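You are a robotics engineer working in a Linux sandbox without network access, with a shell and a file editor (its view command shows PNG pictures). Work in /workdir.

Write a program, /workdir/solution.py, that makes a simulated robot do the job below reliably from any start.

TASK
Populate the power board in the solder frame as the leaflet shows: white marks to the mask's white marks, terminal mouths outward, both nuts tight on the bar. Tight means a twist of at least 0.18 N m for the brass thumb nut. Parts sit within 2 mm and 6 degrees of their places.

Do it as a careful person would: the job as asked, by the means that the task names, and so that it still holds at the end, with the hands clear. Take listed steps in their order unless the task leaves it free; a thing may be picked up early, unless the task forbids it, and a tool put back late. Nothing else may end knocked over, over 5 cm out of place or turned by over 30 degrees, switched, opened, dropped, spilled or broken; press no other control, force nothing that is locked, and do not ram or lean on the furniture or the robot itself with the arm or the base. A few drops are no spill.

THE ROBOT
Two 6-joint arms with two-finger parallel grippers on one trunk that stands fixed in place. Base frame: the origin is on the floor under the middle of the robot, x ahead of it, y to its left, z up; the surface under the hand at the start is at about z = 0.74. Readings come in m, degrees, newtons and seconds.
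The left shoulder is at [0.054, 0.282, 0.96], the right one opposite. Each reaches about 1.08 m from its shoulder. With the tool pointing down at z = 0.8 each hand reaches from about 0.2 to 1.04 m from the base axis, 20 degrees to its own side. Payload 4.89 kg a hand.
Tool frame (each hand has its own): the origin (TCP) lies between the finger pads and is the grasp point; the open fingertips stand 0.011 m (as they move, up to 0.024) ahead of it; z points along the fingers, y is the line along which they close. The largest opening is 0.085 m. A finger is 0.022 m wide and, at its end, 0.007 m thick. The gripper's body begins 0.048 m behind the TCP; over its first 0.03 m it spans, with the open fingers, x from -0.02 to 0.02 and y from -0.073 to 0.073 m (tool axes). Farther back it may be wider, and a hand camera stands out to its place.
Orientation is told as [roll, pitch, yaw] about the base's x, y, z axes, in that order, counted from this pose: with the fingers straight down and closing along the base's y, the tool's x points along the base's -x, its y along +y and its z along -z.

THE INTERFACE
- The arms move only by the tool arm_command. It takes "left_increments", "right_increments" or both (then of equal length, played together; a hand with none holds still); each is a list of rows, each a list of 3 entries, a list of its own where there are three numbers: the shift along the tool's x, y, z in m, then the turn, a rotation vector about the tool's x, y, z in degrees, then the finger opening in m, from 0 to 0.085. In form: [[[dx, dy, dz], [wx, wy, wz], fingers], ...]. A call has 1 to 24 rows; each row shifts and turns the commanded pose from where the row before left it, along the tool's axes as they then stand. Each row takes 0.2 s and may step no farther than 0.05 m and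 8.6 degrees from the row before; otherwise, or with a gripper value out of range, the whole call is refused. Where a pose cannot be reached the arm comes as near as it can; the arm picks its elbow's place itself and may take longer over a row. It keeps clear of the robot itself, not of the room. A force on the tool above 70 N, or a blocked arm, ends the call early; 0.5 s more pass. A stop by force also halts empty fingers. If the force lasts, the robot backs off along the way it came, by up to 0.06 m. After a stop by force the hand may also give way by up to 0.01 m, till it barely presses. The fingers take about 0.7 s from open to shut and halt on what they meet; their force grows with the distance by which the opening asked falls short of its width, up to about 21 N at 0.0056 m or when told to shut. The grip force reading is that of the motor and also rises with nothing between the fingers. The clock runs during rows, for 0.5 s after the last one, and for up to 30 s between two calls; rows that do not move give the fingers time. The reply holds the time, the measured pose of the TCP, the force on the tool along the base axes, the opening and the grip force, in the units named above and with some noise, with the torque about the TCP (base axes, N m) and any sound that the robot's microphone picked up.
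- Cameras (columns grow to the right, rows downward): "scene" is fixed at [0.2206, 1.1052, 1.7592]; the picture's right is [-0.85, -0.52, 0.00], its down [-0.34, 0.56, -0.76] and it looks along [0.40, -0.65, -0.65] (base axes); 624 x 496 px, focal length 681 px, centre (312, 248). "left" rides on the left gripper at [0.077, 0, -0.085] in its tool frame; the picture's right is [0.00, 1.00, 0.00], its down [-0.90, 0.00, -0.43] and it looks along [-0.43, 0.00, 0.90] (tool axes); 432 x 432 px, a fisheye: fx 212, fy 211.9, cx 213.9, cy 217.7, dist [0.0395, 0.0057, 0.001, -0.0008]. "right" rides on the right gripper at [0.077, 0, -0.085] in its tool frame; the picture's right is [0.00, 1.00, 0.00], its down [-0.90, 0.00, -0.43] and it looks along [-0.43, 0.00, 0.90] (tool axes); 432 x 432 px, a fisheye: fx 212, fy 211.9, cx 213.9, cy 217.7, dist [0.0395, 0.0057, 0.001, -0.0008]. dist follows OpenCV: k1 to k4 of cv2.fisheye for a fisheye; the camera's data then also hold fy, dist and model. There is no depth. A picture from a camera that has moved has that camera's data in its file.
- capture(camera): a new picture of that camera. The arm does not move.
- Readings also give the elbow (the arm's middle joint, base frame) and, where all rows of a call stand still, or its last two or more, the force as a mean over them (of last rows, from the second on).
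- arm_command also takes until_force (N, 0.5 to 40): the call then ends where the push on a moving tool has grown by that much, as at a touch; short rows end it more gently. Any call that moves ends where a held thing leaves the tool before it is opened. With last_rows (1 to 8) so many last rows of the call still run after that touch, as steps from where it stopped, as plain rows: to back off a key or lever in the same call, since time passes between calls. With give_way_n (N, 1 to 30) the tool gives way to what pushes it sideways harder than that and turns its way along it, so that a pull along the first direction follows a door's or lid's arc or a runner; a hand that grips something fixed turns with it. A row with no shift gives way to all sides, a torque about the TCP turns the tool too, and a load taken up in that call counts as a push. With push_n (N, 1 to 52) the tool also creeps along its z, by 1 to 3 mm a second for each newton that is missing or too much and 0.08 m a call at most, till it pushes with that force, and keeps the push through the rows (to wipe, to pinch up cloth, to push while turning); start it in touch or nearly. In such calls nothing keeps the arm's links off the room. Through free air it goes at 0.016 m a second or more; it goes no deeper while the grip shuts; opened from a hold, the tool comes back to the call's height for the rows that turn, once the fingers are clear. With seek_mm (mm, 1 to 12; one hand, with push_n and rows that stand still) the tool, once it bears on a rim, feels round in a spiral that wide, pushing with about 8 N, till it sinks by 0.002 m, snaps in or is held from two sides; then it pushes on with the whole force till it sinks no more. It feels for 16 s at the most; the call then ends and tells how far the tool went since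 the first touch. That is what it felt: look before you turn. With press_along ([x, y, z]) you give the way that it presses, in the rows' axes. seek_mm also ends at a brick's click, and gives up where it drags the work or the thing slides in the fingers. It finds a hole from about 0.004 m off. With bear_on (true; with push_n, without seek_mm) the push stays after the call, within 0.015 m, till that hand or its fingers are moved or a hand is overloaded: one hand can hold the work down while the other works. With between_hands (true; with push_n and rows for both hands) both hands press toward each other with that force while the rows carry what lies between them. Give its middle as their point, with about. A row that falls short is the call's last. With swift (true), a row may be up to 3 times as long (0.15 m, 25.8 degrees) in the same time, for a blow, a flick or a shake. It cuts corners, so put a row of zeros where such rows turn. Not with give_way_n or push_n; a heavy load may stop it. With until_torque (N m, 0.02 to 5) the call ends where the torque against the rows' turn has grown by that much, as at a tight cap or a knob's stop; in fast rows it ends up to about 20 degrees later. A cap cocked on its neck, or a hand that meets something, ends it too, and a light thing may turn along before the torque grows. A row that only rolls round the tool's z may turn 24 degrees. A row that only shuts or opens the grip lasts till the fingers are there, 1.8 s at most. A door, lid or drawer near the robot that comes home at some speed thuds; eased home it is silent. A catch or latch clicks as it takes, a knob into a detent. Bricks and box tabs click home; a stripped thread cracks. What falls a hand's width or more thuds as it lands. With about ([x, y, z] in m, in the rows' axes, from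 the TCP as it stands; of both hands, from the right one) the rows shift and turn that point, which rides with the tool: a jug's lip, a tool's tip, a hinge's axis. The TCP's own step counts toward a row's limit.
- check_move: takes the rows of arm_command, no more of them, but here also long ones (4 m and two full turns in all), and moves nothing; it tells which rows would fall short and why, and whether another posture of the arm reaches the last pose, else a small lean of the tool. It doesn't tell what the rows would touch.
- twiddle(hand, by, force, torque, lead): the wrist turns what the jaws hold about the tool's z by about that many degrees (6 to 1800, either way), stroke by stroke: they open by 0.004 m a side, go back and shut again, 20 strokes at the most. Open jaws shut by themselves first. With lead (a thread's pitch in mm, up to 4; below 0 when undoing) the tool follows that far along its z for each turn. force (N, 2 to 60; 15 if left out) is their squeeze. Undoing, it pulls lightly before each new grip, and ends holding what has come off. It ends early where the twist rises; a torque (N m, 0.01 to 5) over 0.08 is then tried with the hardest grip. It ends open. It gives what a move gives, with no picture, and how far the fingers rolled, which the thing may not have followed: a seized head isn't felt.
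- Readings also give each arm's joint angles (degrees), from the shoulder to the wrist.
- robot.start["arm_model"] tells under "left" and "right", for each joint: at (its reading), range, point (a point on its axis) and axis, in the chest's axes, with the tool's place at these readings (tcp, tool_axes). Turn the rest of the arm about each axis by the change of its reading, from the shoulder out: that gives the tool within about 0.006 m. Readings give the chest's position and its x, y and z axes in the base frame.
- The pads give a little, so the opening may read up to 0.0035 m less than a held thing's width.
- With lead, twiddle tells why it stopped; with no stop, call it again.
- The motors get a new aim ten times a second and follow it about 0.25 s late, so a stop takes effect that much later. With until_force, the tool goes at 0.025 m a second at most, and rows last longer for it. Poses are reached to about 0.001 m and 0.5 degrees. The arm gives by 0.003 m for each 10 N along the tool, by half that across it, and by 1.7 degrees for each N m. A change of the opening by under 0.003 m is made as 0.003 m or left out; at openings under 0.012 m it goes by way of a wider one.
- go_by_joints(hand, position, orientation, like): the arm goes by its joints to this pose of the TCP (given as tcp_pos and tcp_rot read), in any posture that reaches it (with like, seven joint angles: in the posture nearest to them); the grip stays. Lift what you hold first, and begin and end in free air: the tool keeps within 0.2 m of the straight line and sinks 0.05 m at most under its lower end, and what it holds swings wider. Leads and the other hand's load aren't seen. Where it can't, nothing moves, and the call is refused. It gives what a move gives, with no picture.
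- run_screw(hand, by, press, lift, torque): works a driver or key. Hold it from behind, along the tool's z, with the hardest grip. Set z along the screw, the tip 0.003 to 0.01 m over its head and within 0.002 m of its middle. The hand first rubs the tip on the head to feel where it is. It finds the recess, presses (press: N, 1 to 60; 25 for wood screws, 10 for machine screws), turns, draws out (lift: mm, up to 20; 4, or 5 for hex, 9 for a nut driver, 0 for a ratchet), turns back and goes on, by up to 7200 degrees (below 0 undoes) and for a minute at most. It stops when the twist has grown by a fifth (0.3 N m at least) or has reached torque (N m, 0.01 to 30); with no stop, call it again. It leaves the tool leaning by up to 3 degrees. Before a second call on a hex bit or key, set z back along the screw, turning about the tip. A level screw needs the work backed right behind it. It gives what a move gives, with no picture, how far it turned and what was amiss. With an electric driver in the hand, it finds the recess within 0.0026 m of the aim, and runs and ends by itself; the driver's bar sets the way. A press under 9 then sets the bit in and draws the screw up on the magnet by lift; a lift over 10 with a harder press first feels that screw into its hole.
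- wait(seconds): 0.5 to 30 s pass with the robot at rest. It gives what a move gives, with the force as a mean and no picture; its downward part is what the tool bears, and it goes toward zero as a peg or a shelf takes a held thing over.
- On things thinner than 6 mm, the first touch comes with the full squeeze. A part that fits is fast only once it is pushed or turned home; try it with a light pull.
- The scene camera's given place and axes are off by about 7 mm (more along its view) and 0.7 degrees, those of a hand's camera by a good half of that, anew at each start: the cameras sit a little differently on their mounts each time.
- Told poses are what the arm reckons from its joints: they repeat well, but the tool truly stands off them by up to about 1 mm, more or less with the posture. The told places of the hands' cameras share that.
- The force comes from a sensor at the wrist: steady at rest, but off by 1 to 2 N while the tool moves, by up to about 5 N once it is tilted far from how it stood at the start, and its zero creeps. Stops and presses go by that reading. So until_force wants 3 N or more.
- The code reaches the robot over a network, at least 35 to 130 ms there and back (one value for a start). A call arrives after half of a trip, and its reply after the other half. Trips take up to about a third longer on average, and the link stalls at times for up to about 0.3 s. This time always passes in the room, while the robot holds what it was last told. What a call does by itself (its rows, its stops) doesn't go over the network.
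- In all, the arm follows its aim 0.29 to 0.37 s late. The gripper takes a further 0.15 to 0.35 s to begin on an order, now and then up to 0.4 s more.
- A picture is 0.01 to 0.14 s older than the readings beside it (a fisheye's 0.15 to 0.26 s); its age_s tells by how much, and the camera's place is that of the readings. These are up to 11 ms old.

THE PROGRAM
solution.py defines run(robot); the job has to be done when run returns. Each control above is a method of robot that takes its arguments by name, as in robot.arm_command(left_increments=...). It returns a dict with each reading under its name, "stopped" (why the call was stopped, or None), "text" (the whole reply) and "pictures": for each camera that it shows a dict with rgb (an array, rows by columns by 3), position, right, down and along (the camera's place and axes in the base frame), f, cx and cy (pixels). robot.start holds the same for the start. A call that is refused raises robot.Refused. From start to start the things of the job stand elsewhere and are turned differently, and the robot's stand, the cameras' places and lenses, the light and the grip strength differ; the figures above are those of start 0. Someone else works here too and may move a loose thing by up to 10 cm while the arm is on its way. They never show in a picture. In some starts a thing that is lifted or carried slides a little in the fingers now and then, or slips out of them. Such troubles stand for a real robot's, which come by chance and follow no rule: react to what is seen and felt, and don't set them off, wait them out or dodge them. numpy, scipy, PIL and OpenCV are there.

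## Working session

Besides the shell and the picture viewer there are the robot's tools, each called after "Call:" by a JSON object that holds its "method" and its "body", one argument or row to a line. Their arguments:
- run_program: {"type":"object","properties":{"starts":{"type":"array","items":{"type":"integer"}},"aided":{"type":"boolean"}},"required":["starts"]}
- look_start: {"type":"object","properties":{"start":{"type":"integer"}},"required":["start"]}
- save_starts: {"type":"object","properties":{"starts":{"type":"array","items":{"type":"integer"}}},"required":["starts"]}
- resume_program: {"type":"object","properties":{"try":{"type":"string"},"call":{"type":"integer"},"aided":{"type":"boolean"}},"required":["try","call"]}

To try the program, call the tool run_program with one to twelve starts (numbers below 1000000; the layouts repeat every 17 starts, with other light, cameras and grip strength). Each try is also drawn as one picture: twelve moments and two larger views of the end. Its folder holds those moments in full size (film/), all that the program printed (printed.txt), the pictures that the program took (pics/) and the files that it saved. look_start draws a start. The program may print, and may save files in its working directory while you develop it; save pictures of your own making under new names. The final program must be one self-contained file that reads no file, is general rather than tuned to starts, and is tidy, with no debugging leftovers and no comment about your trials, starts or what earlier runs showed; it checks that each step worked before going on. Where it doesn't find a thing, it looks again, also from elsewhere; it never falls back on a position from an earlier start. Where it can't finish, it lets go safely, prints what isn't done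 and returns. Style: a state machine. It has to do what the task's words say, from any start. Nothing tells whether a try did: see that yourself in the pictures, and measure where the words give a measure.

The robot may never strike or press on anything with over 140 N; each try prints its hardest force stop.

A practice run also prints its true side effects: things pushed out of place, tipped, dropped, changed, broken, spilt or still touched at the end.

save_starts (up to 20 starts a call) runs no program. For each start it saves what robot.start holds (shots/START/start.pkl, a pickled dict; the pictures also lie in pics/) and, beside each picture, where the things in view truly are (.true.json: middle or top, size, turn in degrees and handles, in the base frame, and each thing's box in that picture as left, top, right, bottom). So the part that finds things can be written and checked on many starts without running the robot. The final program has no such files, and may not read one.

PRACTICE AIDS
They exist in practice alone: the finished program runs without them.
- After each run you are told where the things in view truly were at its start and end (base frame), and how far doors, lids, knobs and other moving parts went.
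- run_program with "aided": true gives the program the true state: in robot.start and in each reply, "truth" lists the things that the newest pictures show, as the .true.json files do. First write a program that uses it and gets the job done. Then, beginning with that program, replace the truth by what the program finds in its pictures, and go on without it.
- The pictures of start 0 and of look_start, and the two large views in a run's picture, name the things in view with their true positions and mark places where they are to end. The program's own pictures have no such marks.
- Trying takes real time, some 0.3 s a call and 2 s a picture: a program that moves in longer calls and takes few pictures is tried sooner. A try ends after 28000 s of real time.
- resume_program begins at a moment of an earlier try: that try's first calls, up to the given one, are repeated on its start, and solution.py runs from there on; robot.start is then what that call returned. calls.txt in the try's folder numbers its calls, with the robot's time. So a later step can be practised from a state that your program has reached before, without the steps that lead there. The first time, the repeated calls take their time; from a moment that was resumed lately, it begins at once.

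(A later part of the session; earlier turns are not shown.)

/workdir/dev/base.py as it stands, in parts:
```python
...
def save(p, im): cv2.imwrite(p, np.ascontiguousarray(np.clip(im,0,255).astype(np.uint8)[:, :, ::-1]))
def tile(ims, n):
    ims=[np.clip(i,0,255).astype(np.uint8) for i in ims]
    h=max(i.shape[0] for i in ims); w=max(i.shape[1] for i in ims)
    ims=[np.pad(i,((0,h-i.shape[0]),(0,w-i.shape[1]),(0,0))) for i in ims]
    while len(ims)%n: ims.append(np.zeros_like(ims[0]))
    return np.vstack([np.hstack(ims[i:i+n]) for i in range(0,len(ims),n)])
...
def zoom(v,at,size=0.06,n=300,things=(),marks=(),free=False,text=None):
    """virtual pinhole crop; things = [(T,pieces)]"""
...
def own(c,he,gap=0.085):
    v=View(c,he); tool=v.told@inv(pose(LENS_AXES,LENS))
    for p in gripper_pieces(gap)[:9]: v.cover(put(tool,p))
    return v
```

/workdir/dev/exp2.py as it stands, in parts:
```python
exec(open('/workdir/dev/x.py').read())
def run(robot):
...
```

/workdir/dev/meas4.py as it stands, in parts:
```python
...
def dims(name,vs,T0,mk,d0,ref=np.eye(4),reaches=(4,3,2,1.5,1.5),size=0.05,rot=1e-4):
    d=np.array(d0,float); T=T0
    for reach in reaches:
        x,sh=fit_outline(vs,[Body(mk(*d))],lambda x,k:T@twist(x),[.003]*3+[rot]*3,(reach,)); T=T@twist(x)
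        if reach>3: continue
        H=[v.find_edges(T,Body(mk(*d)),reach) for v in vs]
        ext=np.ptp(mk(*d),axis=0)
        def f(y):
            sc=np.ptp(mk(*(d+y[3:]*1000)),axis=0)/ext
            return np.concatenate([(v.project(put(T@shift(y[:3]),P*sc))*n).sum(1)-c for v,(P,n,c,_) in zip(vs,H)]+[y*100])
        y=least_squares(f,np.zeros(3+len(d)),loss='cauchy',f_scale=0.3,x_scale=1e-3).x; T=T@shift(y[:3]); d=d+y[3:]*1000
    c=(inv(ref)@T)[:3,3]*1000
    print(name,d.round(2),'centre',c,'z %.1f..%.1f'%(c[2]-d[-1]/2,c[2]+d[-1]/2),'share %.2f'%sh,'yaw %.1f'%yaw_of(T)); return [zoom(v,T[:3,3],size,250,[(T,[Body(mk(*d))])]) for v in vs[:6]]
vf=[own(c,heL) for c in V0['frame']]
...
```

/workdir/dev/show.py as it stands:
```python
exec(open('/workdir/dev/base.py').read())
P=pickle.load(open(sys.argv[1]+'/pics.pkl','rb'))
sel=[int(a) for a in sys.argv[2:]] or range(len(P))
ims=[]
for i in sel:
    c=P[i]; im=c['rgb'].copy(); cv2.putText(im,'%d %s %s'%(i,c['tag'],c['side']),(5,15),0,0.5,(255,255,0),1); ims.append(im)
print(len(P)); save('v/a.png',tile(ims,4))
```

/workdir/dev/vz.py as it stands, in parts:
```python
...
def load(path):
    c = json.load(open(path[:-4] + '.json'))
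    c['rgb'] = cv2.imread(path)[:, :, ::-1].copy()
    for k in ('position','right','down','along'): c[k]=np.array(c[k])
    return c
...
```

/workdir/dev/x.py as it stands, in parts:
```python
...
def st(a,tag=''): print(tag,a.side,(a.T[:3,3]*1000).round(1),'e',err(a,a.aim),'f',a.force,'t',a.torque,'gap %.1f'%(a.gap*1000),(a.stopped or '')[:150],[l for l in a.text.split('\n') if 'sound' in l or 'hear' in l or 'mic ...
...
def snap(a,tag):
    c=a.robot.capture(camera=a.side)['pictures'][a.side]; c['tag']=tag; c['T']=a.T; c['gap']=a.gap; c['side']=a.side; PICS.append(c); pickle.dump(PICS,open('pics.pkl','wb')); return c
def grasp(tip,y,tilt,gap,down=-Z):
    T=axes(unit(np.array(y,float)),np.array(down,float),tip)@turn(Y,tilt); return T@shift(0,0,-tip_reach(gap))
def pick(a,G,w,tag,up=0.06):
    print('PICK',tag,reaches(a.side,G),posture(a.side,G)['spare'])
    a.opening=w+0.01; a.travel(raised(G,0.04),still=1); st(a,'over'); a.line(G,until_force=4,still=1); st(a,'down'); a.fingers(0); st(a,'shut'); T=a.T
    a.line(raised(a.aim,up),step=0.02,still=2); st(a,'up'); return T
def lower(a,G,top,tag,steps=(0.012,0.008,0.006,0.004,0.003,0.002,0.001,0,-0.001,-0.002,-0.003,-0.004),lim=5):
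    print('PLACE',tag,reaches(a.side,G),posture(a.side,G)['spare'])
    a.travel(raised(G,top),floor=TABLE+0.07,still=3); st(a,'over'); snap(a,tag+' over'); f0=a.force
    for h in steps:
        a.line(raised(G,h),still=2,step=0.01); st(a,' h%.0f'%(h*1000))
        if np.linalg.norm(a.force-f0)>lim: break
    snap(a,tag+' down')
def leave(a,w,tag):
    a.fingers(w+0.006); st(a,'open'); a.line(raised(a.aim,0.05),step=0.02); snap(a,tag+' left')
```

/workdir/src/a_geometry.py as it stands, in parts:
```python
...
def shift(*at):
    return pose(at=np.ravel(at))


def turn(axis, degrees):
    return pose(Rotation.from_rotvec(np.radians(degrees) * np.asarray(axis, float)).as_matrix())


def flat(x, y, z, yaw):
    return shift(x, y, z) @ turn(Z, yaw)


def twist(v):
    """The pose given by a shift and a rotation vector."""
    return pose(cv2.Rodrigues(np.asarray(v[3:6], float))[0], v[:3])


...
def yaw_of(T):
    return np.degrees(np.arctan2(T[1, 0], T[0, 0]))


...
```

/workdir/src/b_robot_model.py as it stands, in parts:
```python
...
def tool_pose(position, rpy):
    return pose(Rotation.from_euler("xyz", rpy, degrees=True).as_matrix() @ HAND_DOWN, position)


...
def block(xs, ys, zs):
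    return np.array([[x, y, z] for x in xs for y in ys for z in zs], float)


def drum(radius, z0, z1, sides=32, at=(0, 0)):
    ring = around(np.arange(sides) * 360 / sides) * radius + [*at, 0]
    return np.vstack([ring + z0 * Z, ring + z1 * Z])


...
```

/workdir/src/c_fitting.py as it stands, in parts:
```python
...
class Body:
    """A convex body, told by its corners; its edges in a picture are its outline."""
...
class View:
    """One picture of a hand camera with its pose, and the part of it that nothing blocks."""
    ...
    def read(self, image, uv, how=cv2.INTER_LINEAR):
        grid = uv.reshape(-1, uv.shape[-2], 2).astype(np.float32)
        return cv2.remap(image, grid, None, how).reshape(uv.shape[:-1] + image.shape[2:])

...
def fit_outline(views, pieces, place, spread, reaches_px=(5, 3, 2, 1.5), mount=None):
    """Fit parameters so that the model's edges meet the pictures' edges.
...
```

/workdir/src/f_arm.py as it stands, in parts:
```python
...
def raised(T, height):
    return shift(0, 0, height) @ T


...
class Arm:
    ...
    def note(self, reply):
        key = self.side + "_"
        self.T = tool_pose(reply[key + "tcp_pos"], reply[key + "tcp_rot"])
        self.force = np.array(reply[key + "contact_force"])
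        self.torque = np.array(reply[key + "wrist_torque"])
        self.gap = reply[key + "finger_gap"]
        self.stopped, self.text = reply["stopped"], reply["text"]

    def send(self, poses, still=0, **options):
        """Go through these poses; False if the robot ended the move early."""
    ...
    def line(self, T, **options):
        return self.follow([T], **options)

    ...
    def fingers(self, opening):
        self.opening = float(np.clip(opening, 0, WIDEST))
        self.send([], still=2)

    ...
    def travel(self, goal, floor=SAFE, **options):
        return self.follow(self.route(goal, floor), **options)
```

Call:
{"method": "resume_program", "body": {
  "try": "006_start0",
  "call": 66
}}

```text
start 0: the program ran to its end; ended at 185 s after 62 calls; force stops 0; side effects: pb relay is still touched; picture: runs/007_start0/film.png
truly, at the start (base frame, m): solder frame middle [0.895, 0.1, 0.769], turned -90.0 degrees; blue transformer middle [0.774, 0.28, 0.756], turned 3.0 degrees; large black capacitor middle [1.028, 0.22, 0.753], turned -20.0 degrees; large black capacitor middle [0.854, -0.14, 0.755], turned 88.0 degrees; upright copper choke middle [0.686, -0.014, 0.757], turned 98.0 degrees; red film capacitor middle [0.688, -0.09, 0.746], turned 99.0 degrees; red film capacitor middle [0.689, 0.496, 0.746], turned -1.0 degrees; purple capacitor middle [1.006, 0.13, 0.749], turned -106.0 degrees; purple capacitor middle [0.713, 0.142, 0.749], turned 148.0 degrees; black relay middle [0.78, 0.521, 0.753], turned 84.0 degrees; black relay middle [0.673, -0.204, 0.753], turned -149.0 degrees; grey terminal block middle [0.693, 0.169, 0.747], turned 85.0 degrees; grey terminal block middle [0.716, -0.344, 0.747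], turned 84.0 degrees; bare power board middle [0.962, 0.515, 0.757], turned -155.0 degrees; brown placement mask middle [0.94, -0.222, 0.757], turned -91.0 degrees; blue hold-down bar middle [0.752, 0.111, 0.747], turned -91.0 degrees
truly, at the end (base frame, m): solder frame middle [0.895, 0.1, 0.769], turned -90.0 degrees; blue transformer middle [0.895, 0.172, 0.767], turned -90.0 degrees; large black capacitor middle [1.028, 0.22, 0.753], turned -20.0 degrees; large black capacitor middle [0.846, -0.14, 0.752], turned 87.0 degrees; upright copper choke middle [0.686, -0.014, 0.757], turned 98.0 degrees; red film capacitor middle [0.688, -0.09, 0.746], turned 99.0 degrees; red film capacitor middle [0.689, 0.496, 0.746], turned -1.0 degrees; purple capacitor middle [1.006, 0.13, 0.749], turned -106.0 degrees; purple capacitor middle [0.713, 0.142, 0.749], turned 148.0 degrees; black relay middle [0.852, 0.127, 0.778], turned -90.0 degrees; black relay middle [0.673, -0.204, 0.753], turned -149.0 degrees; grey terminal block middle [0.693, 0.169, 0.747], turned 85.0 degrees; grey terminal block middle [0.716, -0.344, 0.747], turned 84.0 degrees; bare power board middle [0.895, 0.1, 0.765], turned -90.0 degrees; brown placement mask middle [0.895, 0.1, 0.77], turned -90.0 degrees; blue hold-down bar middle [0.752, 0.111, 0.747], turned -91.0 degrees
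 -0.4  1. ] [ 0.09  0.01 -0.01] stopped in row 5 (left hand): the force on the tool changed 
 -0.5   0.0 [-1.  -0.5  5.5] [-0.2  0.  -0.6] [ 0.08  0.   -0.01] stopped in row 5 (left hand): the force on the tool changed 
 -1.0   0.0 [-1.3  0.1  0.3] [-0.3 -0.3  1.3] [ 0.07 -0.06 -0.01] stopped in row 8 (left hand): the force on the tool changed 
 -1.5   0.0 [-1.3  0.1  0.2] [-0.1 -0.5  1.1] [ 0.08 -0.04  0.01] stopped in row 8 (left hand): the force on the tool changed 
 -2.0   0.0 [-2.1  0.4  6.6] [ 0.4 -0.3  0.1] [ 0.06 -0.09 -0.01] stopped in row 5 (left hand): the force on the tool changed 
 -2.5   0.0 [-1.7 -0.1  5.5] [-0.2 -0.1 -0.2] [ 0.1  -0.02 -0.01] stopped in row 6 (left hand): the force on the tool changed 
 -3.0   0.0 [-3.8  0.   7.7] [-0.2 -0.2  1. ] [ 0.05 -0.03 -0.02] stopped in row 5 (left hand): the force on the tool changed 
 -4.0   0.0 [-3.4  0.   7.8] [ 0.  -0.7  1. ] [ 0.09 -0.01 -0.01] stopped in row 5 (left hand): the force on the tool changed 
  0.5   0.0 [-0.2 -0.3  6.4] [-0.6 -0.1  0.6] [ 0.02  0.01 -0.02] stopped in row 5 (left hand): the force on the tool changed 
  1.0   0.0 [1.1 0.1 7.6] [-0.2 -0.4  0.3] [ 0.03 -0.01 -0.01] stopped in row 5 (left hand): the force on the tool changed 
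  2.0   0.0 [ 2.1 -0.1  7.8] [-0.3 -0.4  0.9] [ 0.05 -0.01 -0.02] stopped in row 5 (left hand): the force on the tool changed 
  3.0   0.0 [ 3.  -0.1 11.1] [-0.7 -0.2  0.5] [ 0.03  0.   -0.02] stopped in row 3 (left hand): the force on the tool changed 
 -0.5  -0.5 [-0.3 -0.1  5.8] [-0.1 -0.3 -0.7] [ 0.05 -0.01  0.  ] stopped in row 6 (left hand): the force on the tool changed 
 -0.5  -1.0 [-0.7 -0.7  5.9] [-0.1 -0.6 -0.7] [ 0.08 -0.01 -0.01] stopped in row 6 (left hand): the force on the tool changed 
 -0.5  -1.5 [-0.4 -1.3  6.8] [-0.3  0.2  0.1] [ 0.11 -0.04  0.  ] stopped in row 6 (left hand): the force on the tool changed 
 -0.5  -2.0 [ 0.  -2.5  7.6] [-0.3 -0.8  0.6] [ 0.1   0.02 -0.02] stopped in row 4 (left hand): the force on the tool changed 
 -0.5  -3.0 [-1.4 -2.9  8. ] [ 0.2 -0.7  0. ] [ 0.1   0.03 -0.01] stopped in row 4 (left hand): the force on the tool changed 
 -0.5   0.5 [-0.8  0.   5.5] [-0.1 -0.1 -0.5] [ 0.02  0.   -0.02] stopped in row 6 (left hand): the force on the tool changed 
 -0.5   1.0 [-0.1  1.1  6.1] [-0.8 -0.6 -0.2] [ 0.01 -0.06 -0.01] stopped in row 6 (left hand): the force on the tool changed 
 -0.5   2.0 [0.1 2.  6.6] [-0.3 -0.8  0.5] [ 0.03 -0.01 -0.02] stopped in row 6 (left hand): the force on the tool changed
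```

```bash
cd /workdir; cat > dev/exp3.py <<'E'
exec(open('/workdir/dev/x.py').read())
def run(robot):
    L,R=Arm(robot,'left'),Arm(robot,'right'); L.opening=0
    T0=L.T.copy()
    G=T0.copy(); G[:3,3]=[.8508,.1258,.7867]
    def rep(tag): print('   ',tag,((L.T[:3,3]-G[:3,3])*1000).round(1),'yaw %.1f'%(yaw_of(inv(G)@L.T)),L.force,'%.1f'%(float(L.text.split('clock: ')[1].split()[0])-t0),(L.stopped or '')[:200])
    for mode in ('give','seek','push'):
      for dx,dy,yw in [(1.2,0,0),(-.8,1.2,0),(0,-1.5,2),(2.5,1,0)]:
        Q=shift(dx*MM,dy*MM,0)@G@turn(Z,yw)
        L.aim=L.T; L.line(raised(Q,0.011),still=1); t0=float(L.text.split('clock: ')[1].split()[0])
        print(mode,dx,dy,yw)
        if mode=='give':
            L.line(raised(Q,-0.002),step=0.001,give_way_n=1,until_force=10); rep('give')
        elif mode=='seek':
            L.line(raised(Q,-0.003),step=0.002,until_force=3); rep('touch')
            L.send([],still=3,push_n=8,seek_mm=3); rep('seek'); print([l for l in L.text.split('\n') if ':' not in l[:25] or 'seek' in l or 'note' in l])
        else:
            L.line(raised(Q,-0.003),step=0.002,until_force=3); rep('touch')
            L.send([],still=12,push_n=6,give_way_n=1); rep('push')
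        L.aim=L.T; L.line(raised(L.T,0.012))
    snap(L,'end')
E
echo "exec(open('/workdir/dev/exp3.py').read())" > solution.py
```

```text
(no output)
```

Call:
{"method": "resume_program", "body": {
  "try": "006_start0",
  "call": 66
}}

```text
start 0: the program ran to its end; ended at 187 s after 45 calls; force stops 0; side effects: pb relay is still touched; picture: runs/008_start0/film.png
truly, at the start (base frame, m): solder frame middle [0.895, 0.1, 0.769], turned -90.0 degrees; blue transformer middle [0.774, 0.28, 0.756], turned 3.0 degrees; large black capacitor middle [1.028, 0.22, 0.753], turned -20.0 degrees; large black capacitor middle [0.854, -0.14, 0.755], turned 88.0 degrees; upright copper choke middle [0.686, -0.014, 0.757], turned 98.0 degrees; red film capacitor middle [0.688, -0.09, 0.746], turned 99.0 degrees; red film capacitor middle [0.689, 0.496, 0.746], turned -1.0 degrees; purple capacitor middle [1.006, 0.13, 0.749], turned -106.0 degrees; purple capacitor middle [0.713, 0.142, 0.749], turned 148.0 degrees; black relay middle [0.78, 0.521, 0.753], turned 84.0 degrees; black relay middle [0.673, -0.204, 0.753], turned -149.0 degrees; grey terminal block middle [0.693, 0.169, 0.747], turned 85.0 degrees; grey terminal block middle [0.716, -0.344, 0.747], turned 84.0 degrees; bare power board middle [0.962, 0.515, 0.757], turned -155.0 degrees; brown placement mask middle [0.94, -0.222, 0.757], turned -91.0 degrees; blue hold-down bar middle [0.752, 0.111, 0.747], turned -91.0 degrees
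truly, at the end (base frame, m): solder frame middle [0.895, 0.1, 0.769], turned -90.0 degrees; blue transformer middle [0.895, 0.172, 0.767], turned -90.0 degrees; large black capacitor middle [1.028, 0.22, 0.753], turned -20.0 degrees; large black capacitor middle [0.846, -0.14, 0.752], turned 87.0 degrees; upright copper choke middle [0.686, -0.014, 0.757], turned 98.0 degrees; red film capacitor middle [0.688, -0.09, 0.746], turned 99.0 degrees; red film capacitor middle [0.689, 0.496, 0.746], turned -1.0 degrees; purple capacitor middle [1.006, 0.13, 0.749], turned -106.0 degrees; purple capacitor middle [0.713, 0.142, 0.749], turned 148.0 degrees; black relay middle [0.851, 0.126, 0.775], turned -89.0 degrees; black relay middle [0.673, -0.204, 0.753], turned -149.0 degrees; grey terminal block middle [0.693, 0.169, 0.747], turned 85.0 degrees; grey terminal block middle [0.716, -0.344, 0.747], turned 84.0 degrees; bare power board middle [0.895, 0.1, 0.765], turned -90.0 degrees; brown placement mask middle [0.895, 0.1, 0.77], turned -90.0 degrees; blue hold-down bar middle [0.752, 0.111, 0.747], turned -91.0 degrees
d one']
seek 0 -1.5 2
    touch [-0.1 -1.1  7. ] yaw 1.9 [0.  0.5 0.1] 1.5 stopped in row 5 (left hand): the force on the tool changed by as much as was asked; the commanded pose now lies on the row's line, as far along as the tool got
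    seek [ 0.2 -0.3 -0.2] yaw 1.9 [ 0.2 -0.1  0.4] 5.0 stopped in row 3 (left hand): it sank and bears again, or is held from two sides; the commanded pose is now the measured one
["left joints allow a turn about the tool's z of: [0.0, -340.0]", 'the left tool went since the first touch: [-0.0006, 0.0006, -0.0062]', 'stopped in row 3 (left hand): it sank and bears again, or is held from two sides; the commanded pose is now the measured one']
seek 2.5 1 0
    touch [3.  1.3 7.7] yaw -0.1 [-0.1 -0.7  0.1] 1.3 stopped in row 4 (left hand): the force on the tool changed by as much as was asked; the commanded pose now lies on the row's line, as far along as the tool got
    seek [ 0.8 -0.6 -0.2] yaw 0.0 [-0.4  0.4  0.7] 6.1 stopped in row 3 (left hand): it sank and bears again, or is held from two sides; the commanded pose is now the measured one
["left joints allow a turn about the tool's z of: [0.0, -340.0]", 'the left tool went since the first touch: [-0.0023, -0.002, -0.0077]', 'stopped in row 3 (left hand): it sank and bears again, or is held from two sides; the commanded pose is now the measured one']
push 1.2 0 0
    touch [1.2 0.1 5.9] yaw 0.0 [-0.4 -0.6  0.2] 1.6 stopped in row 5 (left hand): the force on the tool changed by as much as was asked; the commanded pose now lies on the row's line, as far along as the tool got
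    push [ 0.3  0.4 -0.2] yaw -0.1 [-1.5 -0.6  5.3] 4.7 
push -0.8 1.2 0
    touch [-0.5  0.7  6.2] yaw -0.0 [ 0.3 -0.7 -0.1] 1.7 stopped in row 6 (left hand): the force on the tool changed by as much as was asked; the commanded pose now lies on the row's line, as far along as the tool got
    push [ 0.   0.6 -0.3] yaw -0.1 [-2.1  0.1  7.5] 4.8 
push 0 -1.5 2
    touch [-0.1 -1.1  6.6] yaw 1.9 [-0.1  0.1 -0.3] 1.5 stopped in row 5 (left hand): the force on the tool changed by as much as was asked; the commanded pose now lies on the row's line, as far along as the tool got
    push [ 0.  -0.3 -0.3] yaw 1.9 [-1.   0.1  5.8] 4.6 
push 2.5 1 0
    touch [2.5 1.2 7.5] yaw -0.2 [-0.5 -0.4  1.1] 1.5 stopped in row 5 (left hand): the force on the tool changed by as much as was asked; the commanded pose now lies on the row's line, as far along as the tool got
    push [1.  1.  2.5] yaw -0.1 [-0.3 -0.2 -0.2] 4.6
```

```bash
cd /workdir; cat runs/008_start0/printed.txt | cut -c1-330
```

```text
give 1.2 0 0
    give [0.9 0.2 0. ] yaw 0.0 [-0.6 -0.2  2.6] 3.5 
give -0.8 1.2 0
    give [ 0.   0.5 -0.1] yaw 0.0 [-0.7 -0.5  3.2] 3.5 
give 0 -1.5 2
    give [0.  0.  5.6] yaw 2.0 [-0.5  0.3  0.9] 3.0 stopped in row 13 (left hand): the force on the tool changed by as much as was asked; the commanded pose now lies on the row's line, as far along as the tool got
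give 2.5 1 0
    give [2.7 1.  7.6] yaw 0.0 [-0.2 -0.5  1.5] 2.8 stopped in row 12 (left hand): the force on the tool changed by as much as was asked; the commanded pose now lies on the row's line, as far along as the tool got
seek 1.2 0 0
    touch [1.6 0.3 6.9] yaw 0.0 [-0.6 -0.5  0.1] 1.5 stopped in row 5 (left hand): the force on the tool changed by as much as was asked; the commanded pose now lies on the row's line, as far along as the tool got
    seek [ 1.3  0.6 -0.1] yaw 0.1 [-1.7 -0.5  0.7] 4.6 stopped in row 3 (left hand): it sank and bears again, or is held from two sides; the commanded pose is now the measured one
["left joints allow a turn about the tool's z of: [0.0, -340.0]", 'the left tool went since the first touch: [0.0, 0.0004, -0.0066]', 'stopped in row 3 (left hand): it sank and bears again, or is held from two sides; the commanded pose is now the measured one']
seek -0.8 1.2 0
    touch [0.5 0.6 5.7] yaw 0.1 [-0.6 -1.3  0.1] 1.8 stopped in row 6 (left hand): the force on the tool changed by as much as was asked; the commanded pose now lies on the row's line, as far along as the tool got
    seek [-0.3  0.9 -0.1] yaw 0.2 [ 0.4 -0.8  0.8] 4.2 stopped in row 3 (left hand): it sank and bears again, or is held from two sides; the commanded pose is now the measured one
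["left joints allow a turn about the tool's z of: [0.0, -340.0]", 'the left tool went since the first touch: [-0.0003, 0.0001, -0.0056]', 'stopped in row 3 (left hand): it sank and bears again, or is held from two sides; the commanded pose is now the measured one']
seek 0 -1.5 2
    touch [-0.1 -1.1  7. ] yaw 1.9 [0.  0.5 0.1] 1.5 stopped in row 5 (left hand): the force on the tool changed by as much as was asked; the commanded pose now lies on the row's line, as far along as the tool got
    seek [ 0.2 -0.3 -0.2] yaw 1.9 [ 0.2 -0.1  0.4] 5.0 stopped in row 3 (left hand): it sank and bears again, or is held from two sides; the commanded pose is now the measured one
["left joints allow a turn about the tool's z of: [0.0, -340.0]", 'the left tool went since the first touch: [-0.0006, 0.0006, -0.0062]', 'stopped in row 3 (left hand): it sank and bears again, or is held from two sides; the commanded pose is now the measured one']
seek 2.5 1 0
    touch [3.  1.3 7.7] yaw -0.1 [-0.1 -0.7  0.1] 1.3 stopped in row 4 (left hand): the force on the tool changed by as much as was asked; the commanded pose now lies on the row's line, as far along as the tool got
    seek [ 0.8 -0.6 -0.2] yaw 0.0 [-0.4  0.4  0.7] 6.1 stopped in row 3 (left hand): it sank and bears again, or is held from two sides; the commanded pose is now the measured one
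["left joints allow a turn about the tool's z of: [0.0, -340.0]", 'the left tool went since the first touch: [-0.0023, -0.002, -0.0077]', 'stopped in row 3 (left hand): it sank and bears again, or is held from two sides; the commanded pose is now the measured one']
push 1.2 0 0
    touch [1.2 0.1 5.9] yaw 0.0 [-0.4 -0.6  0.2] 1.6 stopped in row 5 (left hand): the force on the tool changed by as much as was asked; the commanded pose now lies on the row's line, as far along as the tool got
    push [ 0.3  0.4 -0.2] yaw -0.1 [-1.5 -0.6  5.3] 4.7 
push -0.8 1.2 0
    touch [-0.5  0.7  6.2] yaw -0.0 [ 0.3 -0.7 -0.1] 1.7 stopped in row 6 (left hand): the force on the tool changed by as much as was asked; the commanded pose now lies on the row's line, as far along as the tool got
    push [ 0.   0.6 -0.3] yaw -0.1 [-2.1  0.1  7.5] 4.8 
push 0 -1.5 2
    touch [-0.1 -1.1  6.6] yaw 1.9 [-0.1  0.1 -0.3] 1.5 stopped in row 5 (left hand): the force on the tool changed by as much as was asked; the commanded pose now lies on the row's line, as far along as the tool got
    push [ 0.  -0.3 -0.3] yaw 1.9 [-1.   0.1  5.8] 4.6 
push 2.5 1 0
    touch [2.5 1.2 7.5] yaw -0.2 [-0.5 -0.4  1.1] 1.5 stopped in row 5 (left hand): the force on the tool changed by as much as was asked; the commanded pose now lies on the row's line, as far along as the tool got
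    push [1.  1.  2.5] yaw -0.1 [-0.3 -0.2 -0.2] 4.6 
```

```bash
cd /workdir
cat > dev/exp4.py <<'E'
exec(open('/workdir/dev/x.py').read())
def extra(a): print([l for l in a.text.split('\n') if not l.startswith(('left_','right_','chest'))])
def run(robot):
    L,R=Arm(robot,'left'),Arm(robot,'right')
    Tbar=flat(.752,.111,.749,-91); pcs=[Body(block((-137,137),(-8,8),(-5,5)))]
    L.opening=0.05; L.travel(tool_pose([.78,.111,.86],[0,0,0]),still=1); v=own(snap(L,'bar'),heL,0.05)
    L.travel(tool_pose([.76,.111,.84],[0,0,90]),still=1); v2=own(snap(L,'bar'),heL,0.05)
    x,sh=fit_outline([v,v2],pcs,lambda x,k:Tbar@twist(x),[.003,.003,.001,1e-4,1e-4,.03]); Tbar=Tbar@twist(x); print(x,sh)
    G=grasp([0,0,-.005],[0,1,0],0,.016)
    T=pick(L,Tbar@G,.016,'bar'); inh=inv(T)@Tbar; L.load=put(inh,block((-.137,.137),(-.008,.008),(-.009,.005))); v=own(snap(L,'bar held'),heL,0.016)
    x,sh=fit_outline([v],pcs,lambda x,k:L.T@inh@twist(x),[.003,.001,.001,1e-4,.03,.003]); print(x,sh)
    G=Tf@shift(0,-.044,.0373+.005)@inv(inh)
    lower(L,G,0.04,'bar',steps=(.028,.025,.023,.022,.021,.020,.018,.015,.01,.005,.002,0,-.001,-.002,-.003)); leave(L,.016,'bar'); L.load=np.zeros((0,3))
    L.opening=0.05; L.travel(tool_pose([.85,.17,.88],[0,0,0]),still=1); snap(L,'bar in')
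    Tn=flat(.7165,.235,.74,-90); pcs=[Body(drum(13,6,16),(0.3,0,-1))]
    vs=[]
    for yw in (0,90):
        L.travel(tool_pose([.7165,.235,.83],[0,0,yw]),still=1); vs.append(own(snap(L,'nut'),heL,0.05))
    x,sh=fit_outline(vs,pcs,lambda x,k:Tn@twist(x),[.003,.003,.002,1e-4,1e-4,1e-4]); Tn=Tn@twist(x); print(x,sh)
    G=grasp([0,0,.005],[-1,0,0],0,.026)
    T=pick(L,Tn@G,.026,'nut'); inh=inv(T)@Tn
    G=Tf@shift(-.128,-.044,.0473)@inv(inh)
    lower(L,G,0.03,'nut',steps=(.016,.014,.013,.012,.011,.010,.009,.008,.007,.006,.005,.004,.002,0,-.001,-.002))
    for k in range(4):
        L.note(robot.twiddle(hand='left',by=720,lead=0.8,torque=0.25)); st(L,'tw'); extra(L); snap(L,'tw')
E
echo "exec(open('/workdir/dev/exp4.py').read())" > solution.py
```

```text
(no output)
```

Call:
{"method": "resume_program", "body": {
  "try": "006_start0",
  "call": 77
}}

```text
start 0: the program ran to its end; ended at 424 s after 63 calls; force stops 0; side effects: none; picture: runs/009_start0/film.png
truly, at the start (base frame, m): solder frame middle [0.895, 0.1, 0.769], turned -90.0 degrees; blue transformer middle [0.774, 0.28, 0.756], turned 3.0 degrees; large black capacitor middle [1.028, 0.22, 0.753], turned -20.0 degrees; large black capacitor middle [0.854, -0.14, 0.755], turned 88.0 degrees; upright copper choke middle [0.686, -0.014, 0.757], turned 98.0 degrees; red film capacitor middle [0.688, -0.09, 0.746], turned 99.0 degrees; red film capacitor middle [0.689, 0.496, 0.746], turned -1.0 degrees; purple capacitor middle [1.006, 0.13, 0.749], turned -106.0 degrees; purple capacitor middle [0.713, 0.142, 0.749], turned 148.0 degrees; black relay middle [0.78, 0.521, 0.753], turned 84.0 degrees; black relay middle [0.673, -0.204, 0.753], turned -149.0 degrees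; grey terminal block middle [0.693, 0.169, 0.747], turned 85.0 degrees; grey terminal block middle [0.716, -0.344, 0.747], turned 84.0 degrees; bare power board middle [0.962, 0.515, 0.757], turned -155.0 degrees; brown placement mask middle [0.94, -0.222, 0.757], turned -91.0 degrees; blue hold-down bar middle [0.752, 0.111, 0.747], turned -91.0 degrees
truly, at the end (base frame, m): solder frame middle [0.895, 0.1, 0.769], turned -90.0 degrees; blue transformer middle [0.894, 0.171, 0.767], turned -90.0 degrees; large black capacitor middle [1.028, 0.22, 0.753], turned -20.0 degrees; large black capacitor middle [0.846, -0.14, 0.752], turned 87.0 degrees; upright copper choke middle [0.686, -0.014, 0.757], turned 98.0 degrees; red film capacitor middle [0.688, -0.09, 0.746], turned 99.0 degrees; red film capacitor middle [0.689, 0.496, 0.746], turned -1.0 degrees; purple capacitor middle [1.006, 0.13, 0.749], turned -106.0 degrees; purple capacitor middle [0.713, 0.142, 0.749], turned 148.0 degrees; black relay middle [0.851, 0.126, 0.759], turned -90.0 degrees; black relay middle [0.673, -0.204, 0.753], turned -149.0 degrees; grey terminal block middle [0.693, 0.169, 0.747], turned 85.0 degrees; grey terminal block middle [0.716, -0.344, 0.747], turned 84.0 degrees; bare power board middle [0.895, 0.1, 0.765], turned -90.0 degrees; brown placement mask middle [0.895, 0.1, 0.77], turned -90.0 degrees; blue hold-down bar middle [0.85, 0.1, 0.78], turned -90.0 degrees
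left [708.3 234.8 769.5] e [-0.5  0.2  0.2] [0. 0. 0.] f [ 0.2 -0.1  0.1] t [ 0.05  0.04 -0.03] gap 26.0  []
up left [708.  235.  829.4] e [-0.8  0.4  0.1] [0. 0. 0.] f [-0.1 -0.9 -1. ] t [ 0.11  0.   -0.02] gap 26.0  []
PLACE nut True 0.10728396925544403
over left [850.7 228.8 845.8] e [-0.5  0.1 -0.7] [ 0.  -0.  -0.1] f [-0.6 -0.5 -0.8] t [ 0.05 -0.07 -0.01] gap 26.0  []
 h16 left [850.6 228.6 832.1] e [-0.6 -0.1 -0.4] [ 0.  -0.  -0.1] f [ 0.1 -0.2 -0.3] t [0.03 0.02 0.  ] gap 26.0  []
 h14 left [850.6 228.6 830.1] e [-0.6 -0.1 -0.4] [ 0.  -0.  -0.1] f [-0.1 -0.2  0. ] t [0.02 0.   0.01] gap 26.0  []
 h13 left [850.6 228.7 828.8] e [-0.6 -0.  -0.7] [ 0.  -0.  -0.1] f [-0.2 -0.3 -0.6] t [ 0.04 -0.01  0.  ] gap 26.0  []
 h12 left [850.7 228.6 827.9] e [-0.5 -0.1 -0.6] [ 0.1 -0.  -0.1] f [ 0.2 -0.8  0.2] t [0.04 0.   0.  ] gap 26.0  []
 h11 left [850.7 228.4 826.8] e [-0.5 -0.3 -0.7] [ 0.1 -0.  -0.1] f [ 0.3 -0.7 -0.4] t [ 0.02 -0.02  0.  ] gap 26.0  []
 h10 left [850.7 228.4 826.8] e [-0.5 -0.3  0.3] [ 0.1 -0.  -0.1] f [ 0.2 -0.7 -0.6] t [ 0.03 -0.02  0.  ] gap 26.0  []
 h9 left [850.8 228.4 825.5] e [-0.4 -0.3  0. ] [ 0.  -0.  -0.1] f [-0.4 -0.5 -0.3] t [ 0.05 -0.06  0.01] gap 26.0  []
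 h8 left [850.7 228.3 824.6] e [-0.5 -0.4  0.1] [ 0.1 -0.  -0.1] f [ 0.3 -0.5 -0.3] t [ 0.04 -0.02  0.  ] gap 26.0  []
 h7 left [850.8 228.6 823.3] e [-0.4 -0.1 -0.2] [ 0.2 -0.1  0. ] f [ 1.6 -2.3 -0.3] t [-0.05 -0.03  0.  ] gap 26.0  []
 h6 left [850.6 228.1 822.8] e [-0.6 -0.6  0.3] [ 0.1 -0.   0. ] f [-0.3 -1.3  0.7] t [-0.02 -0.03  0.  ] gap 26.0  []
 h5 left [850.5 228.1 822.8] e [-0.7 -0.6  1.3] [ 0.2 -0.1  0. ] f [ 1.3 -2.8  1.5] t [-0.04 -0.02 -0.01] gap 26.0  []
 h4 left [850.5 228.2 822.8] e [-0.7 -0.5  2.3] [ 0.2 -0.1  0. ] f [ 0.9 -2.5  3.6] t [-0.07  0.01 -0.02] gap 26.0  []
tw left [850.6 228.  820.8] e [-0.6 -0.7  0.3] [-0.2  0.6 -0.2] f [-0.1 -0.4 -0.1] t [ 0.07 -0.01  0.  ] gap 39.3  []
['clock: 257.7', 'fingers rolled: 720.0', 'strokes: 6']
tw left [851.1 228.2 819.1] e [-0.1 -0.5 -1.4] [-0.1  0.9 -0.6] f [-0.3 -0.6  0. ] t [ 0.09 -0.05 -0.02] gap 39.6  []
['clock: 310.1', 'fingers rolled: 720.0', 'strokes: 6']
tw left [851.3 228.5 817.4] e [ 0.1 -0.2 -3.1] [ 0.4  1.5 -0.8] f [-0.2 -1.  -0.2] t [ 0.16 -0.05 -0.02] gap 38.4  []
['clock: 362.4', 'fingers rolled: 720.0', 'strokes: 6']
tw left [851.2 228.8 817.2] e [ 0.   0.1 -3.3] [  1.8  -1.2 161.9] f [-0.1 -0.4 -0.4] t [ 0.07 -0.01 -0.03] gap 38.7  []
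['clock: 423.5', 'fingers rolled: 700.0', 'strokes: 7']
```

```bash
cd /workdir; cat runs/009_start0/printed.txt | cut -c1-630; python3 dev/show.py runs/009_start0
```

```text
[-0.001  0.001 -0.001  0.    -0.    -0.004] 1.0
PICK bar True 0.16879879669997178
over left [752.1 111.9 807.4] e [-0.6  0.2 -0.5] [ 0.2  0.2 -0. ] f [-0.3 -0.4  0.1] t [ 0.04 -0.02  0.  ] gap 26.0  []
down left [752.  111.8 767.3] e [-0.7  0.1 -0.6] [ 0.2  0.2 -0. ] f [-0.6 -0.8  0.1] t [ 0.11 -0.08  0.  ] gap 26.0  []
shut left [752.  111.8 767.4] e [-0.7  0.1 -0.5] [ 0.2  0.2 -0. ] f [-0.4 -0.6  0. ] t [ 0.02 -0.05 -0.01] gap 16.0  []
up left [752.2 112.  827.1] e [-0.5  0.3 -0.8] [ 0.2  0.2 -0. ] f [-0.5 -0.8 -1.5] t [ 0.11 -0.07 -0.03] gap 16.0  []
[ 0.001 -0.     0.     0.     0.005  0.   ] 1.0
PLACE bar True 0.06896949135040586
over left [849.9 100.9 840.3] e [-0.9  0.3 -0.9] [-0.  -0.   0.2] f [-0.3 -0.6 -1.3] t [ 0.1  -0.04 -0.02] gap 16.0  []
 h28 left [849.8 101.1 828.7] e [-1.   0.5 -0.5] [-0.  -0.   0.2] f [-0.3 -0.3 -0.9] t [ 0.05 -0.02  0.  ] gap 16.0  []
 h25 left [850.  100.9 825.3] e [-0.8  0.3 -0.9] [-0.  -0.   0.2] f [-0.4 -0.5 -1.2] t [ 0.08 -0.05  0.  ] gap 16.0  []
 h23 left [850.  100.9 823.4] e [-0.8  0.3 -0.8] [-0.  -0.   0.2] f [-0.5 -0.2 -1.2] t [ 0.05 -0.06  0.  ] gap 16.0  []
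 h22 left [850.1 100.8 822.6] e [-0.7  0.2 -0.6] [-0.  -0.   0.1] f [-0.4 -0.5 -1.3] t [ 0.08 -0.08  0.01] gap 16.0  []
 h21 left [850.5 100.7 821.3] e [-0.3  0.1 -0.9] [0.2 0.3 0. ] f [ 0.1 -0.4 -1.5] t [ 0.05 -0.05  0.04] gap 16.0  []
 h20 left [850.4 100.7 819.9] e [-0.4  0.1 -1.3] [0.2 0.3 0. ] f [ 0.3 -0.3 -0.9] t [ 0.07 -0.04 -0.06] gap 16.0  []
 h18 left [850.5 100.4 818.6] e [-0.3 -0.2 -0.6] [0.2 0.3 0. ] f [-0.1 -0.5 -1.1] t [ 0.07 -0.03  0.02] gap 16.0  []
 h15 left [850.5 100.6 814.9] e [-0.3 -0.  -1.3] [0.2 0.3 0. ] f [-0.4 -0.5 -1.1] t [ 0.07 -0.06  0.  ] gap 16.0  []
 h10 left [850.6 100.6 810.6] e [-0.2 -0.  -0.6] [0.2 0.3 0.1] f [-0.2 -0.4 -1.1] t [ 0.07 -0.02 -0.01] gap 16.0  []
 h5 left [850.3 101.  805.2] e [-0.5  0.4 -1. ] [0.1 0.2 0. ] f [ 0.9 -1.6 -0.7] t [ 0.08 -0.07  0.02] gap 16.0  []
 h2 left [850.5 101.1 802.7] e [-0.3  0.5 -0.5] [0.2 0.3 0. ] f [ 0.  -0.7 -1. ] t [ 0.12 -0.03  0.05] gap 16.0  []
 h0 left [850.6 101.1 800.7] e [-0.2  0.5 -0.5] [0.2 0.1 0. ] f [ 0.1 -0.7  0.2] t [-0.04 -0.03  0.02] gap 16.0  []
 h-1 left [850.6 101.1 800.7] e [-0.2  0.5  0.5] [0.1 0.1 0. ] f [ 0.  -0.2  2.6] t [0.02 0.   0.  ] gap 16.0  []
 h-2 left [850.6 101.1 800.7] e [-0.2  0.5  1.5] [0.1 0.1 0. ] f [-0.8  0.2  4.7] t [-0.02 -0.01  0.03] gap 16.0  []
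open left [850.6 101.  800.7] e [-0.2  0.4  1.5] [0.2 0.1 0. ] f [-0.1 -0.5  0.2] t [ 0.06  0.   -0.01] gap 22.4  []
[ 0.    -0.008  0.     0.    -0.     0.   ] 0.775
PICK nut True 0.25331572999529295
over left [708.3 235.1 809.7] e [-0.5  0.5  0.4] [-0.   0.   0.1] f [ 0.  -0.8 -0.2] t [0.12 0.02 0.  ] gap 36.4  []
down left [708.3 234.7 769.5] e [-0.5  0.1  0.2] [0. 0. 0.] f [ 0.1 -0.3  0.1] t [ 0.04  0.04 -0.02] gap 36.4  []
shut left [708.3 234.8 769.5] e [-0.5  0.2  0.2] [0. 0. 0.] f [ 0.2 -0.1  0.1] t [ 0.05  0.04 -0.03] gap 26.0  []
up left [708.  235.  829.4] e [-0.8  0.4  0.1] [0. 0. 0.] f [-0.1 -0.9 -1. ] t [ 0.11  0.   -0.02] gap 26.0  []
PLACE nut True 0.10728396925544403
over left [850.7 228.8 845.8] e [-0.5  0.1 -0.7] [ 0.  -0.  -0.1] f [-0.6 -0.5 -0.8] t [ 0.05 -0.07 -0.01] gap 26.0  []
 h16 left [850.6 228.6 832.1] e [-0.6 -0.1 -0.4] [ 0.  -0.  -0.1] f [ 0.1 -0.2 -0.3] t [0.03 0.02 0.  ] gap 26.0  []
 h14 left [850.6 228.6 830.1] e [-0.6 -0.1 -0.4] [ 0.  -0.  -0.1] f [-0.1 -0.2  0. ] t [0.02 0.   0.01] gap 26.0  []
 h13 left [850.6 228.7 828.8] e [-0.6 -0.  -0.7] [ 0.  -0.  -0.1] f [-0.2 -0.3 -0.6] t [ 0.04 -0.01  0.  ] gap 26.0  []
 h12 left [850.7 228.6 827.9] e [-0.5 -0.1 -0.6] [ 0.1 -0.  -0.1] f [ 0.2 -0.8  0.2] t [0.04 0.   0.  ] gap 26.0  []
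 h11 left [850.7 228.4 826.8] e [-0.5 -0.3 -0.7] [ 0.1 -0.  -0.1] f [ 0.3 -0.7 -0.4] t [ 0.02 -0.02  0.  ] gap 26.0  []
 h10 left [850.7 228.4 826.8] e [-0.5 -0.3  0.3] [ 0.1 -0.  -0.1] f [ 0.2 -0.7 -0.6] t [ 0.03 -0.02  0.  ] gap 26.0  []
 h9 left [850.8 228.4 825.5] e [-0.4 -0.3  0. ] [ 0.  -0.  -0.1] f [-0.4 -0.5 -0.3] t [ 0.05 -0.06  0.01] gap 26.0  []
 h8 left [850.7 228.3 824.6] e [-0.5 -0.4  0.1] [ 0.1 -0.  -0.1] f [ 0.3 -0.5 -0.3] t [ 0.04 -0.02  0.  ] gap 26.0  []
 h7 left [850.8 228.6 823.3] e [-0.4 -0.1 -0.2] [ 0.2 -0.1  0. ] f [ 1.6 -2.3 -0.3] t [-0.05 -0.03  0.  ] gap 26.0  []
 h6 left [850.6 228.1 822.8] e [-0.6 -0.6  0.3] [ 0.1 -0.   0. ] f [-0.3 -1.3  0.7] t [-0.02 -0.03  0.  ] gap 26.0  []
 h5 left [850.5 228.1 822.8] e [-0.7 -0.6  1.3] [ 0.2 -0.1  0. ] f [ 1.3 -2.8  1.5] t [-0.04 -0.02 -0.01] gap 26.0  []
 h4 left [850.5 228.2 822.8] e [-0.7 -0.5  2.3] [ 0.2 -0.1  0. ] f [ 0.9 -2.5  3.6] t [-0.07  0.01 -0.02] gap 26.0  []
tw left [850.6 228.  820.8] e [-0.6 -0.7  0.3] [-0.2  0.6 -0.2] f [-0.1 -0.4 -0.1] t [ 0.07 -0.01  0.  ] gap 39.3  []
['clock: 257.7', 'fingers rolled: 720.0', 'strokes: 6']
tw left [851.1 228.2 819.1] e [-0.1 -0.5 -1.4] [-0.1  0.9 -0.6] f [-0.3 -0.6  0. ] t [ 0.09 -0.05 -0.02] gap 39.6  []
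['clock: 310.1', 'fingers rolled: 720.0', 'strokes: 6']
tw left [851.3 228.5 817.4] e [ 0.1 -0.2 -3.1] [ 0.4  1.5 -0.8] f [-0.2 -1.  -0.2] t [ 0.16 -0.05 -0.02] gap 38.4  []
['clock: 362.4', 'fingers rolled: 720.0', 'strokes: 6']
tw left [851.2 228.8 817.2] e [ 0.   0.1 -3.3] [  1.8  -1.2 161.9] f [-0.1 -0.4 -0.4] t [ 0.07 -0.01 -0.03] gap 38.7  []
['clock: 423.5', 'fingers rolled: 700.0', 'strokes: 7']
15
```

```bash
cd /workdir; cat > /tmp/a.py <<'E'
exec(open('/workdir/dev/x.py').read())
P=pickle.load(open('runs/009_start0/pics.pkl','rb'))
ims=[P[i]['rgb'] for i in (2,4,6,9)]
for i in (9,10,11,12,13,14):
    v=View(P[i],heL); ims.append(zoom(v,put(Tf,[-.128,-.044,.055]),0.06,432,text=P[i]['tag']))
for i in (7,8):
    v=View(P[i],heL); ims.append(zoom(v,[.7085,.235,.75],0.06,432,text=P[i]['tag']))
save('v/a.png',tile(ims,4))
E
python3 /tmp/a.py; cat runs/009_start0/calls.txt | tail -12
```

```text
129 203.0 s arm_command
130 204.3 s arm_command
131 205.6 s arm_command
132 205.6 s capture
133 257.7 s twiddle
134 257.8 s capture
135 310.1 s twiddle
136 310.2 s capture
137 362.4 s twiddle
138 362.4 s capture
139 423.5 s twiddle
140 423.6 s capture
```

View /workdir/v/a.png

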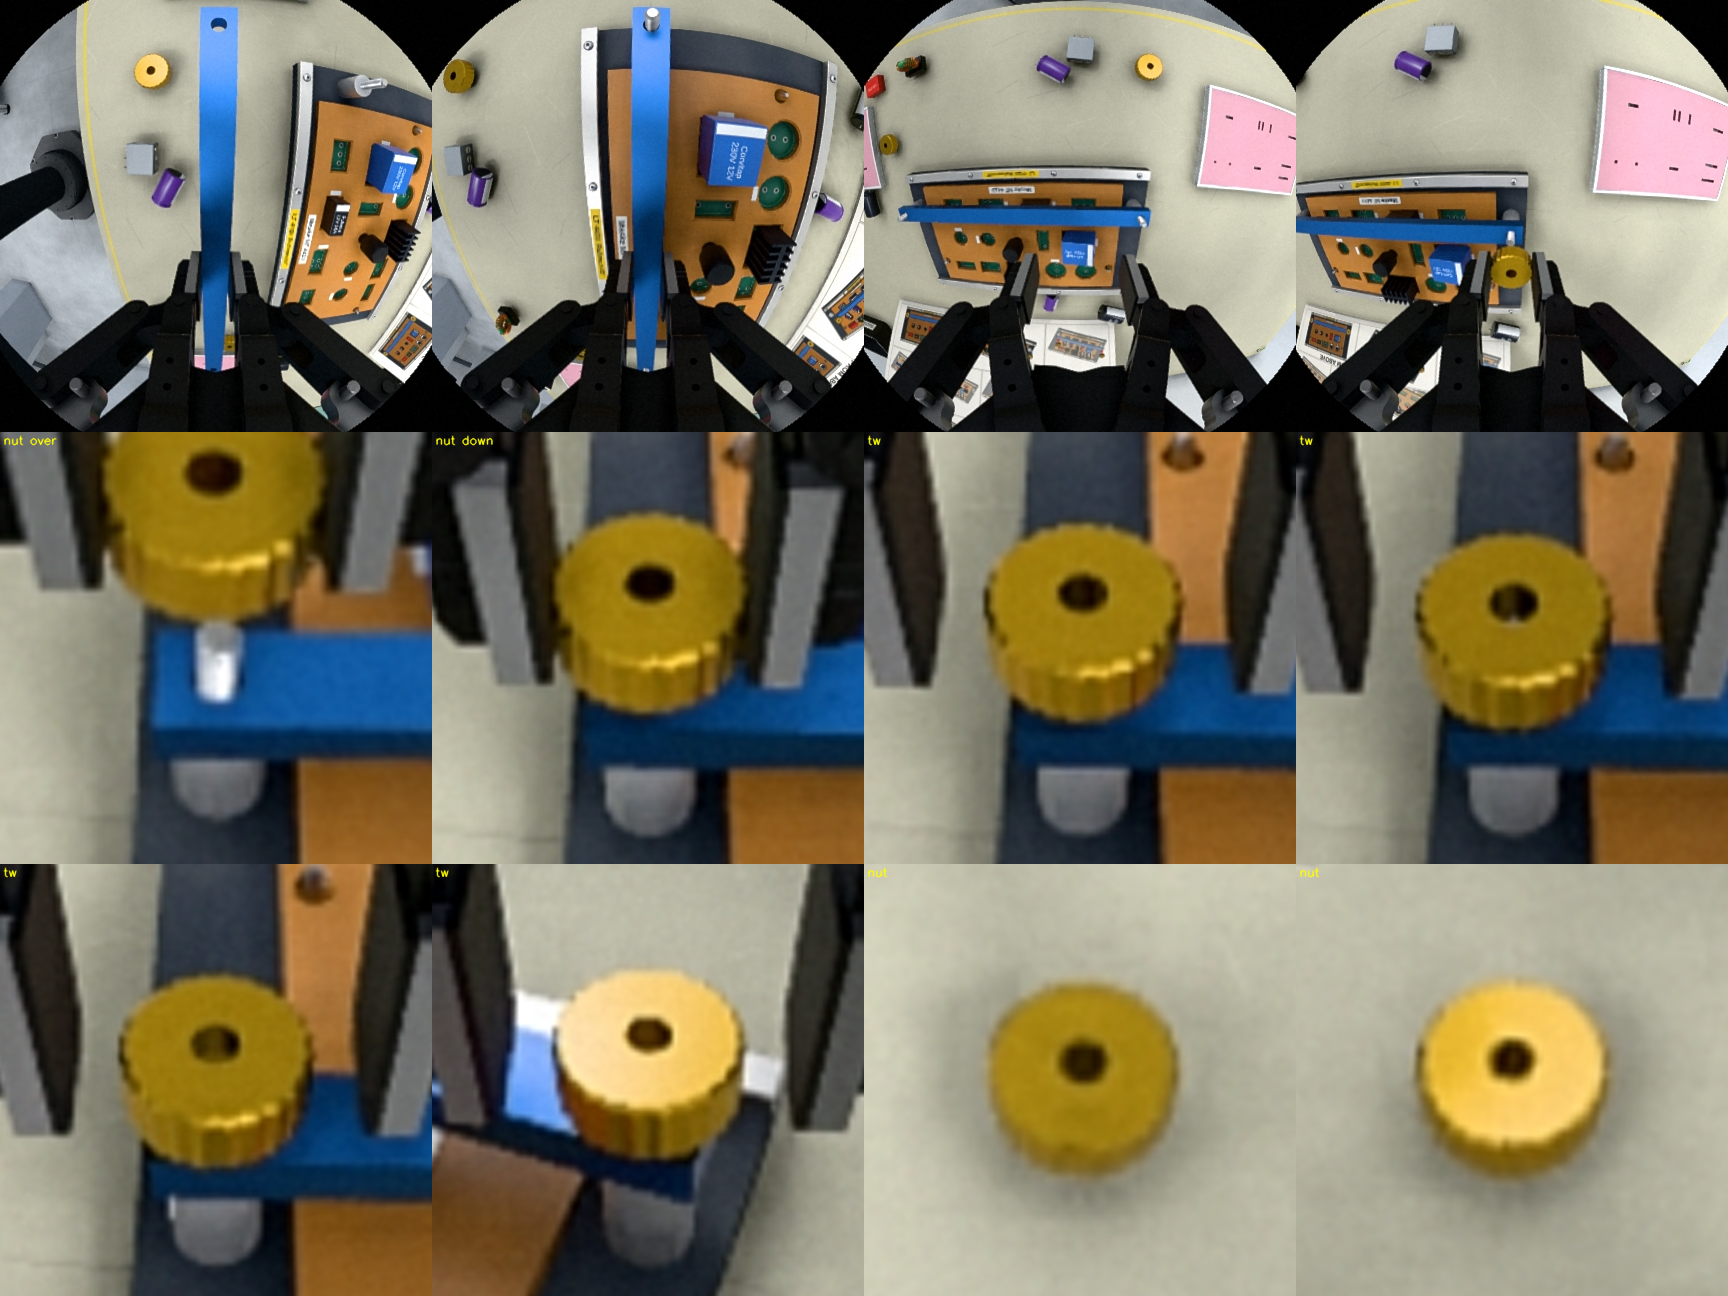

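```bash
cd /workdir; cat > dev/exp5.py <<'E'
exec(open('/workdir/dev/x.py').read())
def run(robot):
    L,R=Arm(robot,'left'),Arm(robot,'right')
    print(robot.start.keys()); print(robot.start['text'])
    def z():
        v=own(snap(L,'n'),heL,L.gap); T=Tf@shift(-.128,-.044,.049)
        x,sh=fit_outline([v],[Body(drum(13,6,16),(0.3,0,-1))],lambda x,k:T@twist(x),[.0002,.0002,.004,1e-4,1e-4,1e-4]); print('nut z %.2f'%(49+x[2]*1000),sh)
    z()
    G=Tf@shift(-.128,-.044,.0473)@grasp([0,0,.0065],[-1,0,0],0,.026)
    L.opening=0.036
    for k in range(7):
        L.aim=L.T; L.line(G@turn(Z,-80),swing=20 if 0 else 8); L.fingers(0); st(L,'shut')
        for a in (-40,0,40,80):
            ok=L.line(G@turn(Z,a),swing=4,until_torque=0.25,still=2); st(L,'turn')
            if not ok: break
        if not ok:
            print(L.text)
            for j in range(8):
                L.line(L.aim@turn(Z,2),still=2); st(L,'more')
        L.fingers(0.036); z()
        if not ok: break
    r=robot.twiddle(hand='left',by=360,lead=0.8,torque=0.25); print(r['text']); print(r.keys())
E
echo "exec(open('/workdir/dev/exp5.py').read())" > solution.py
```

```text
(no output)
```

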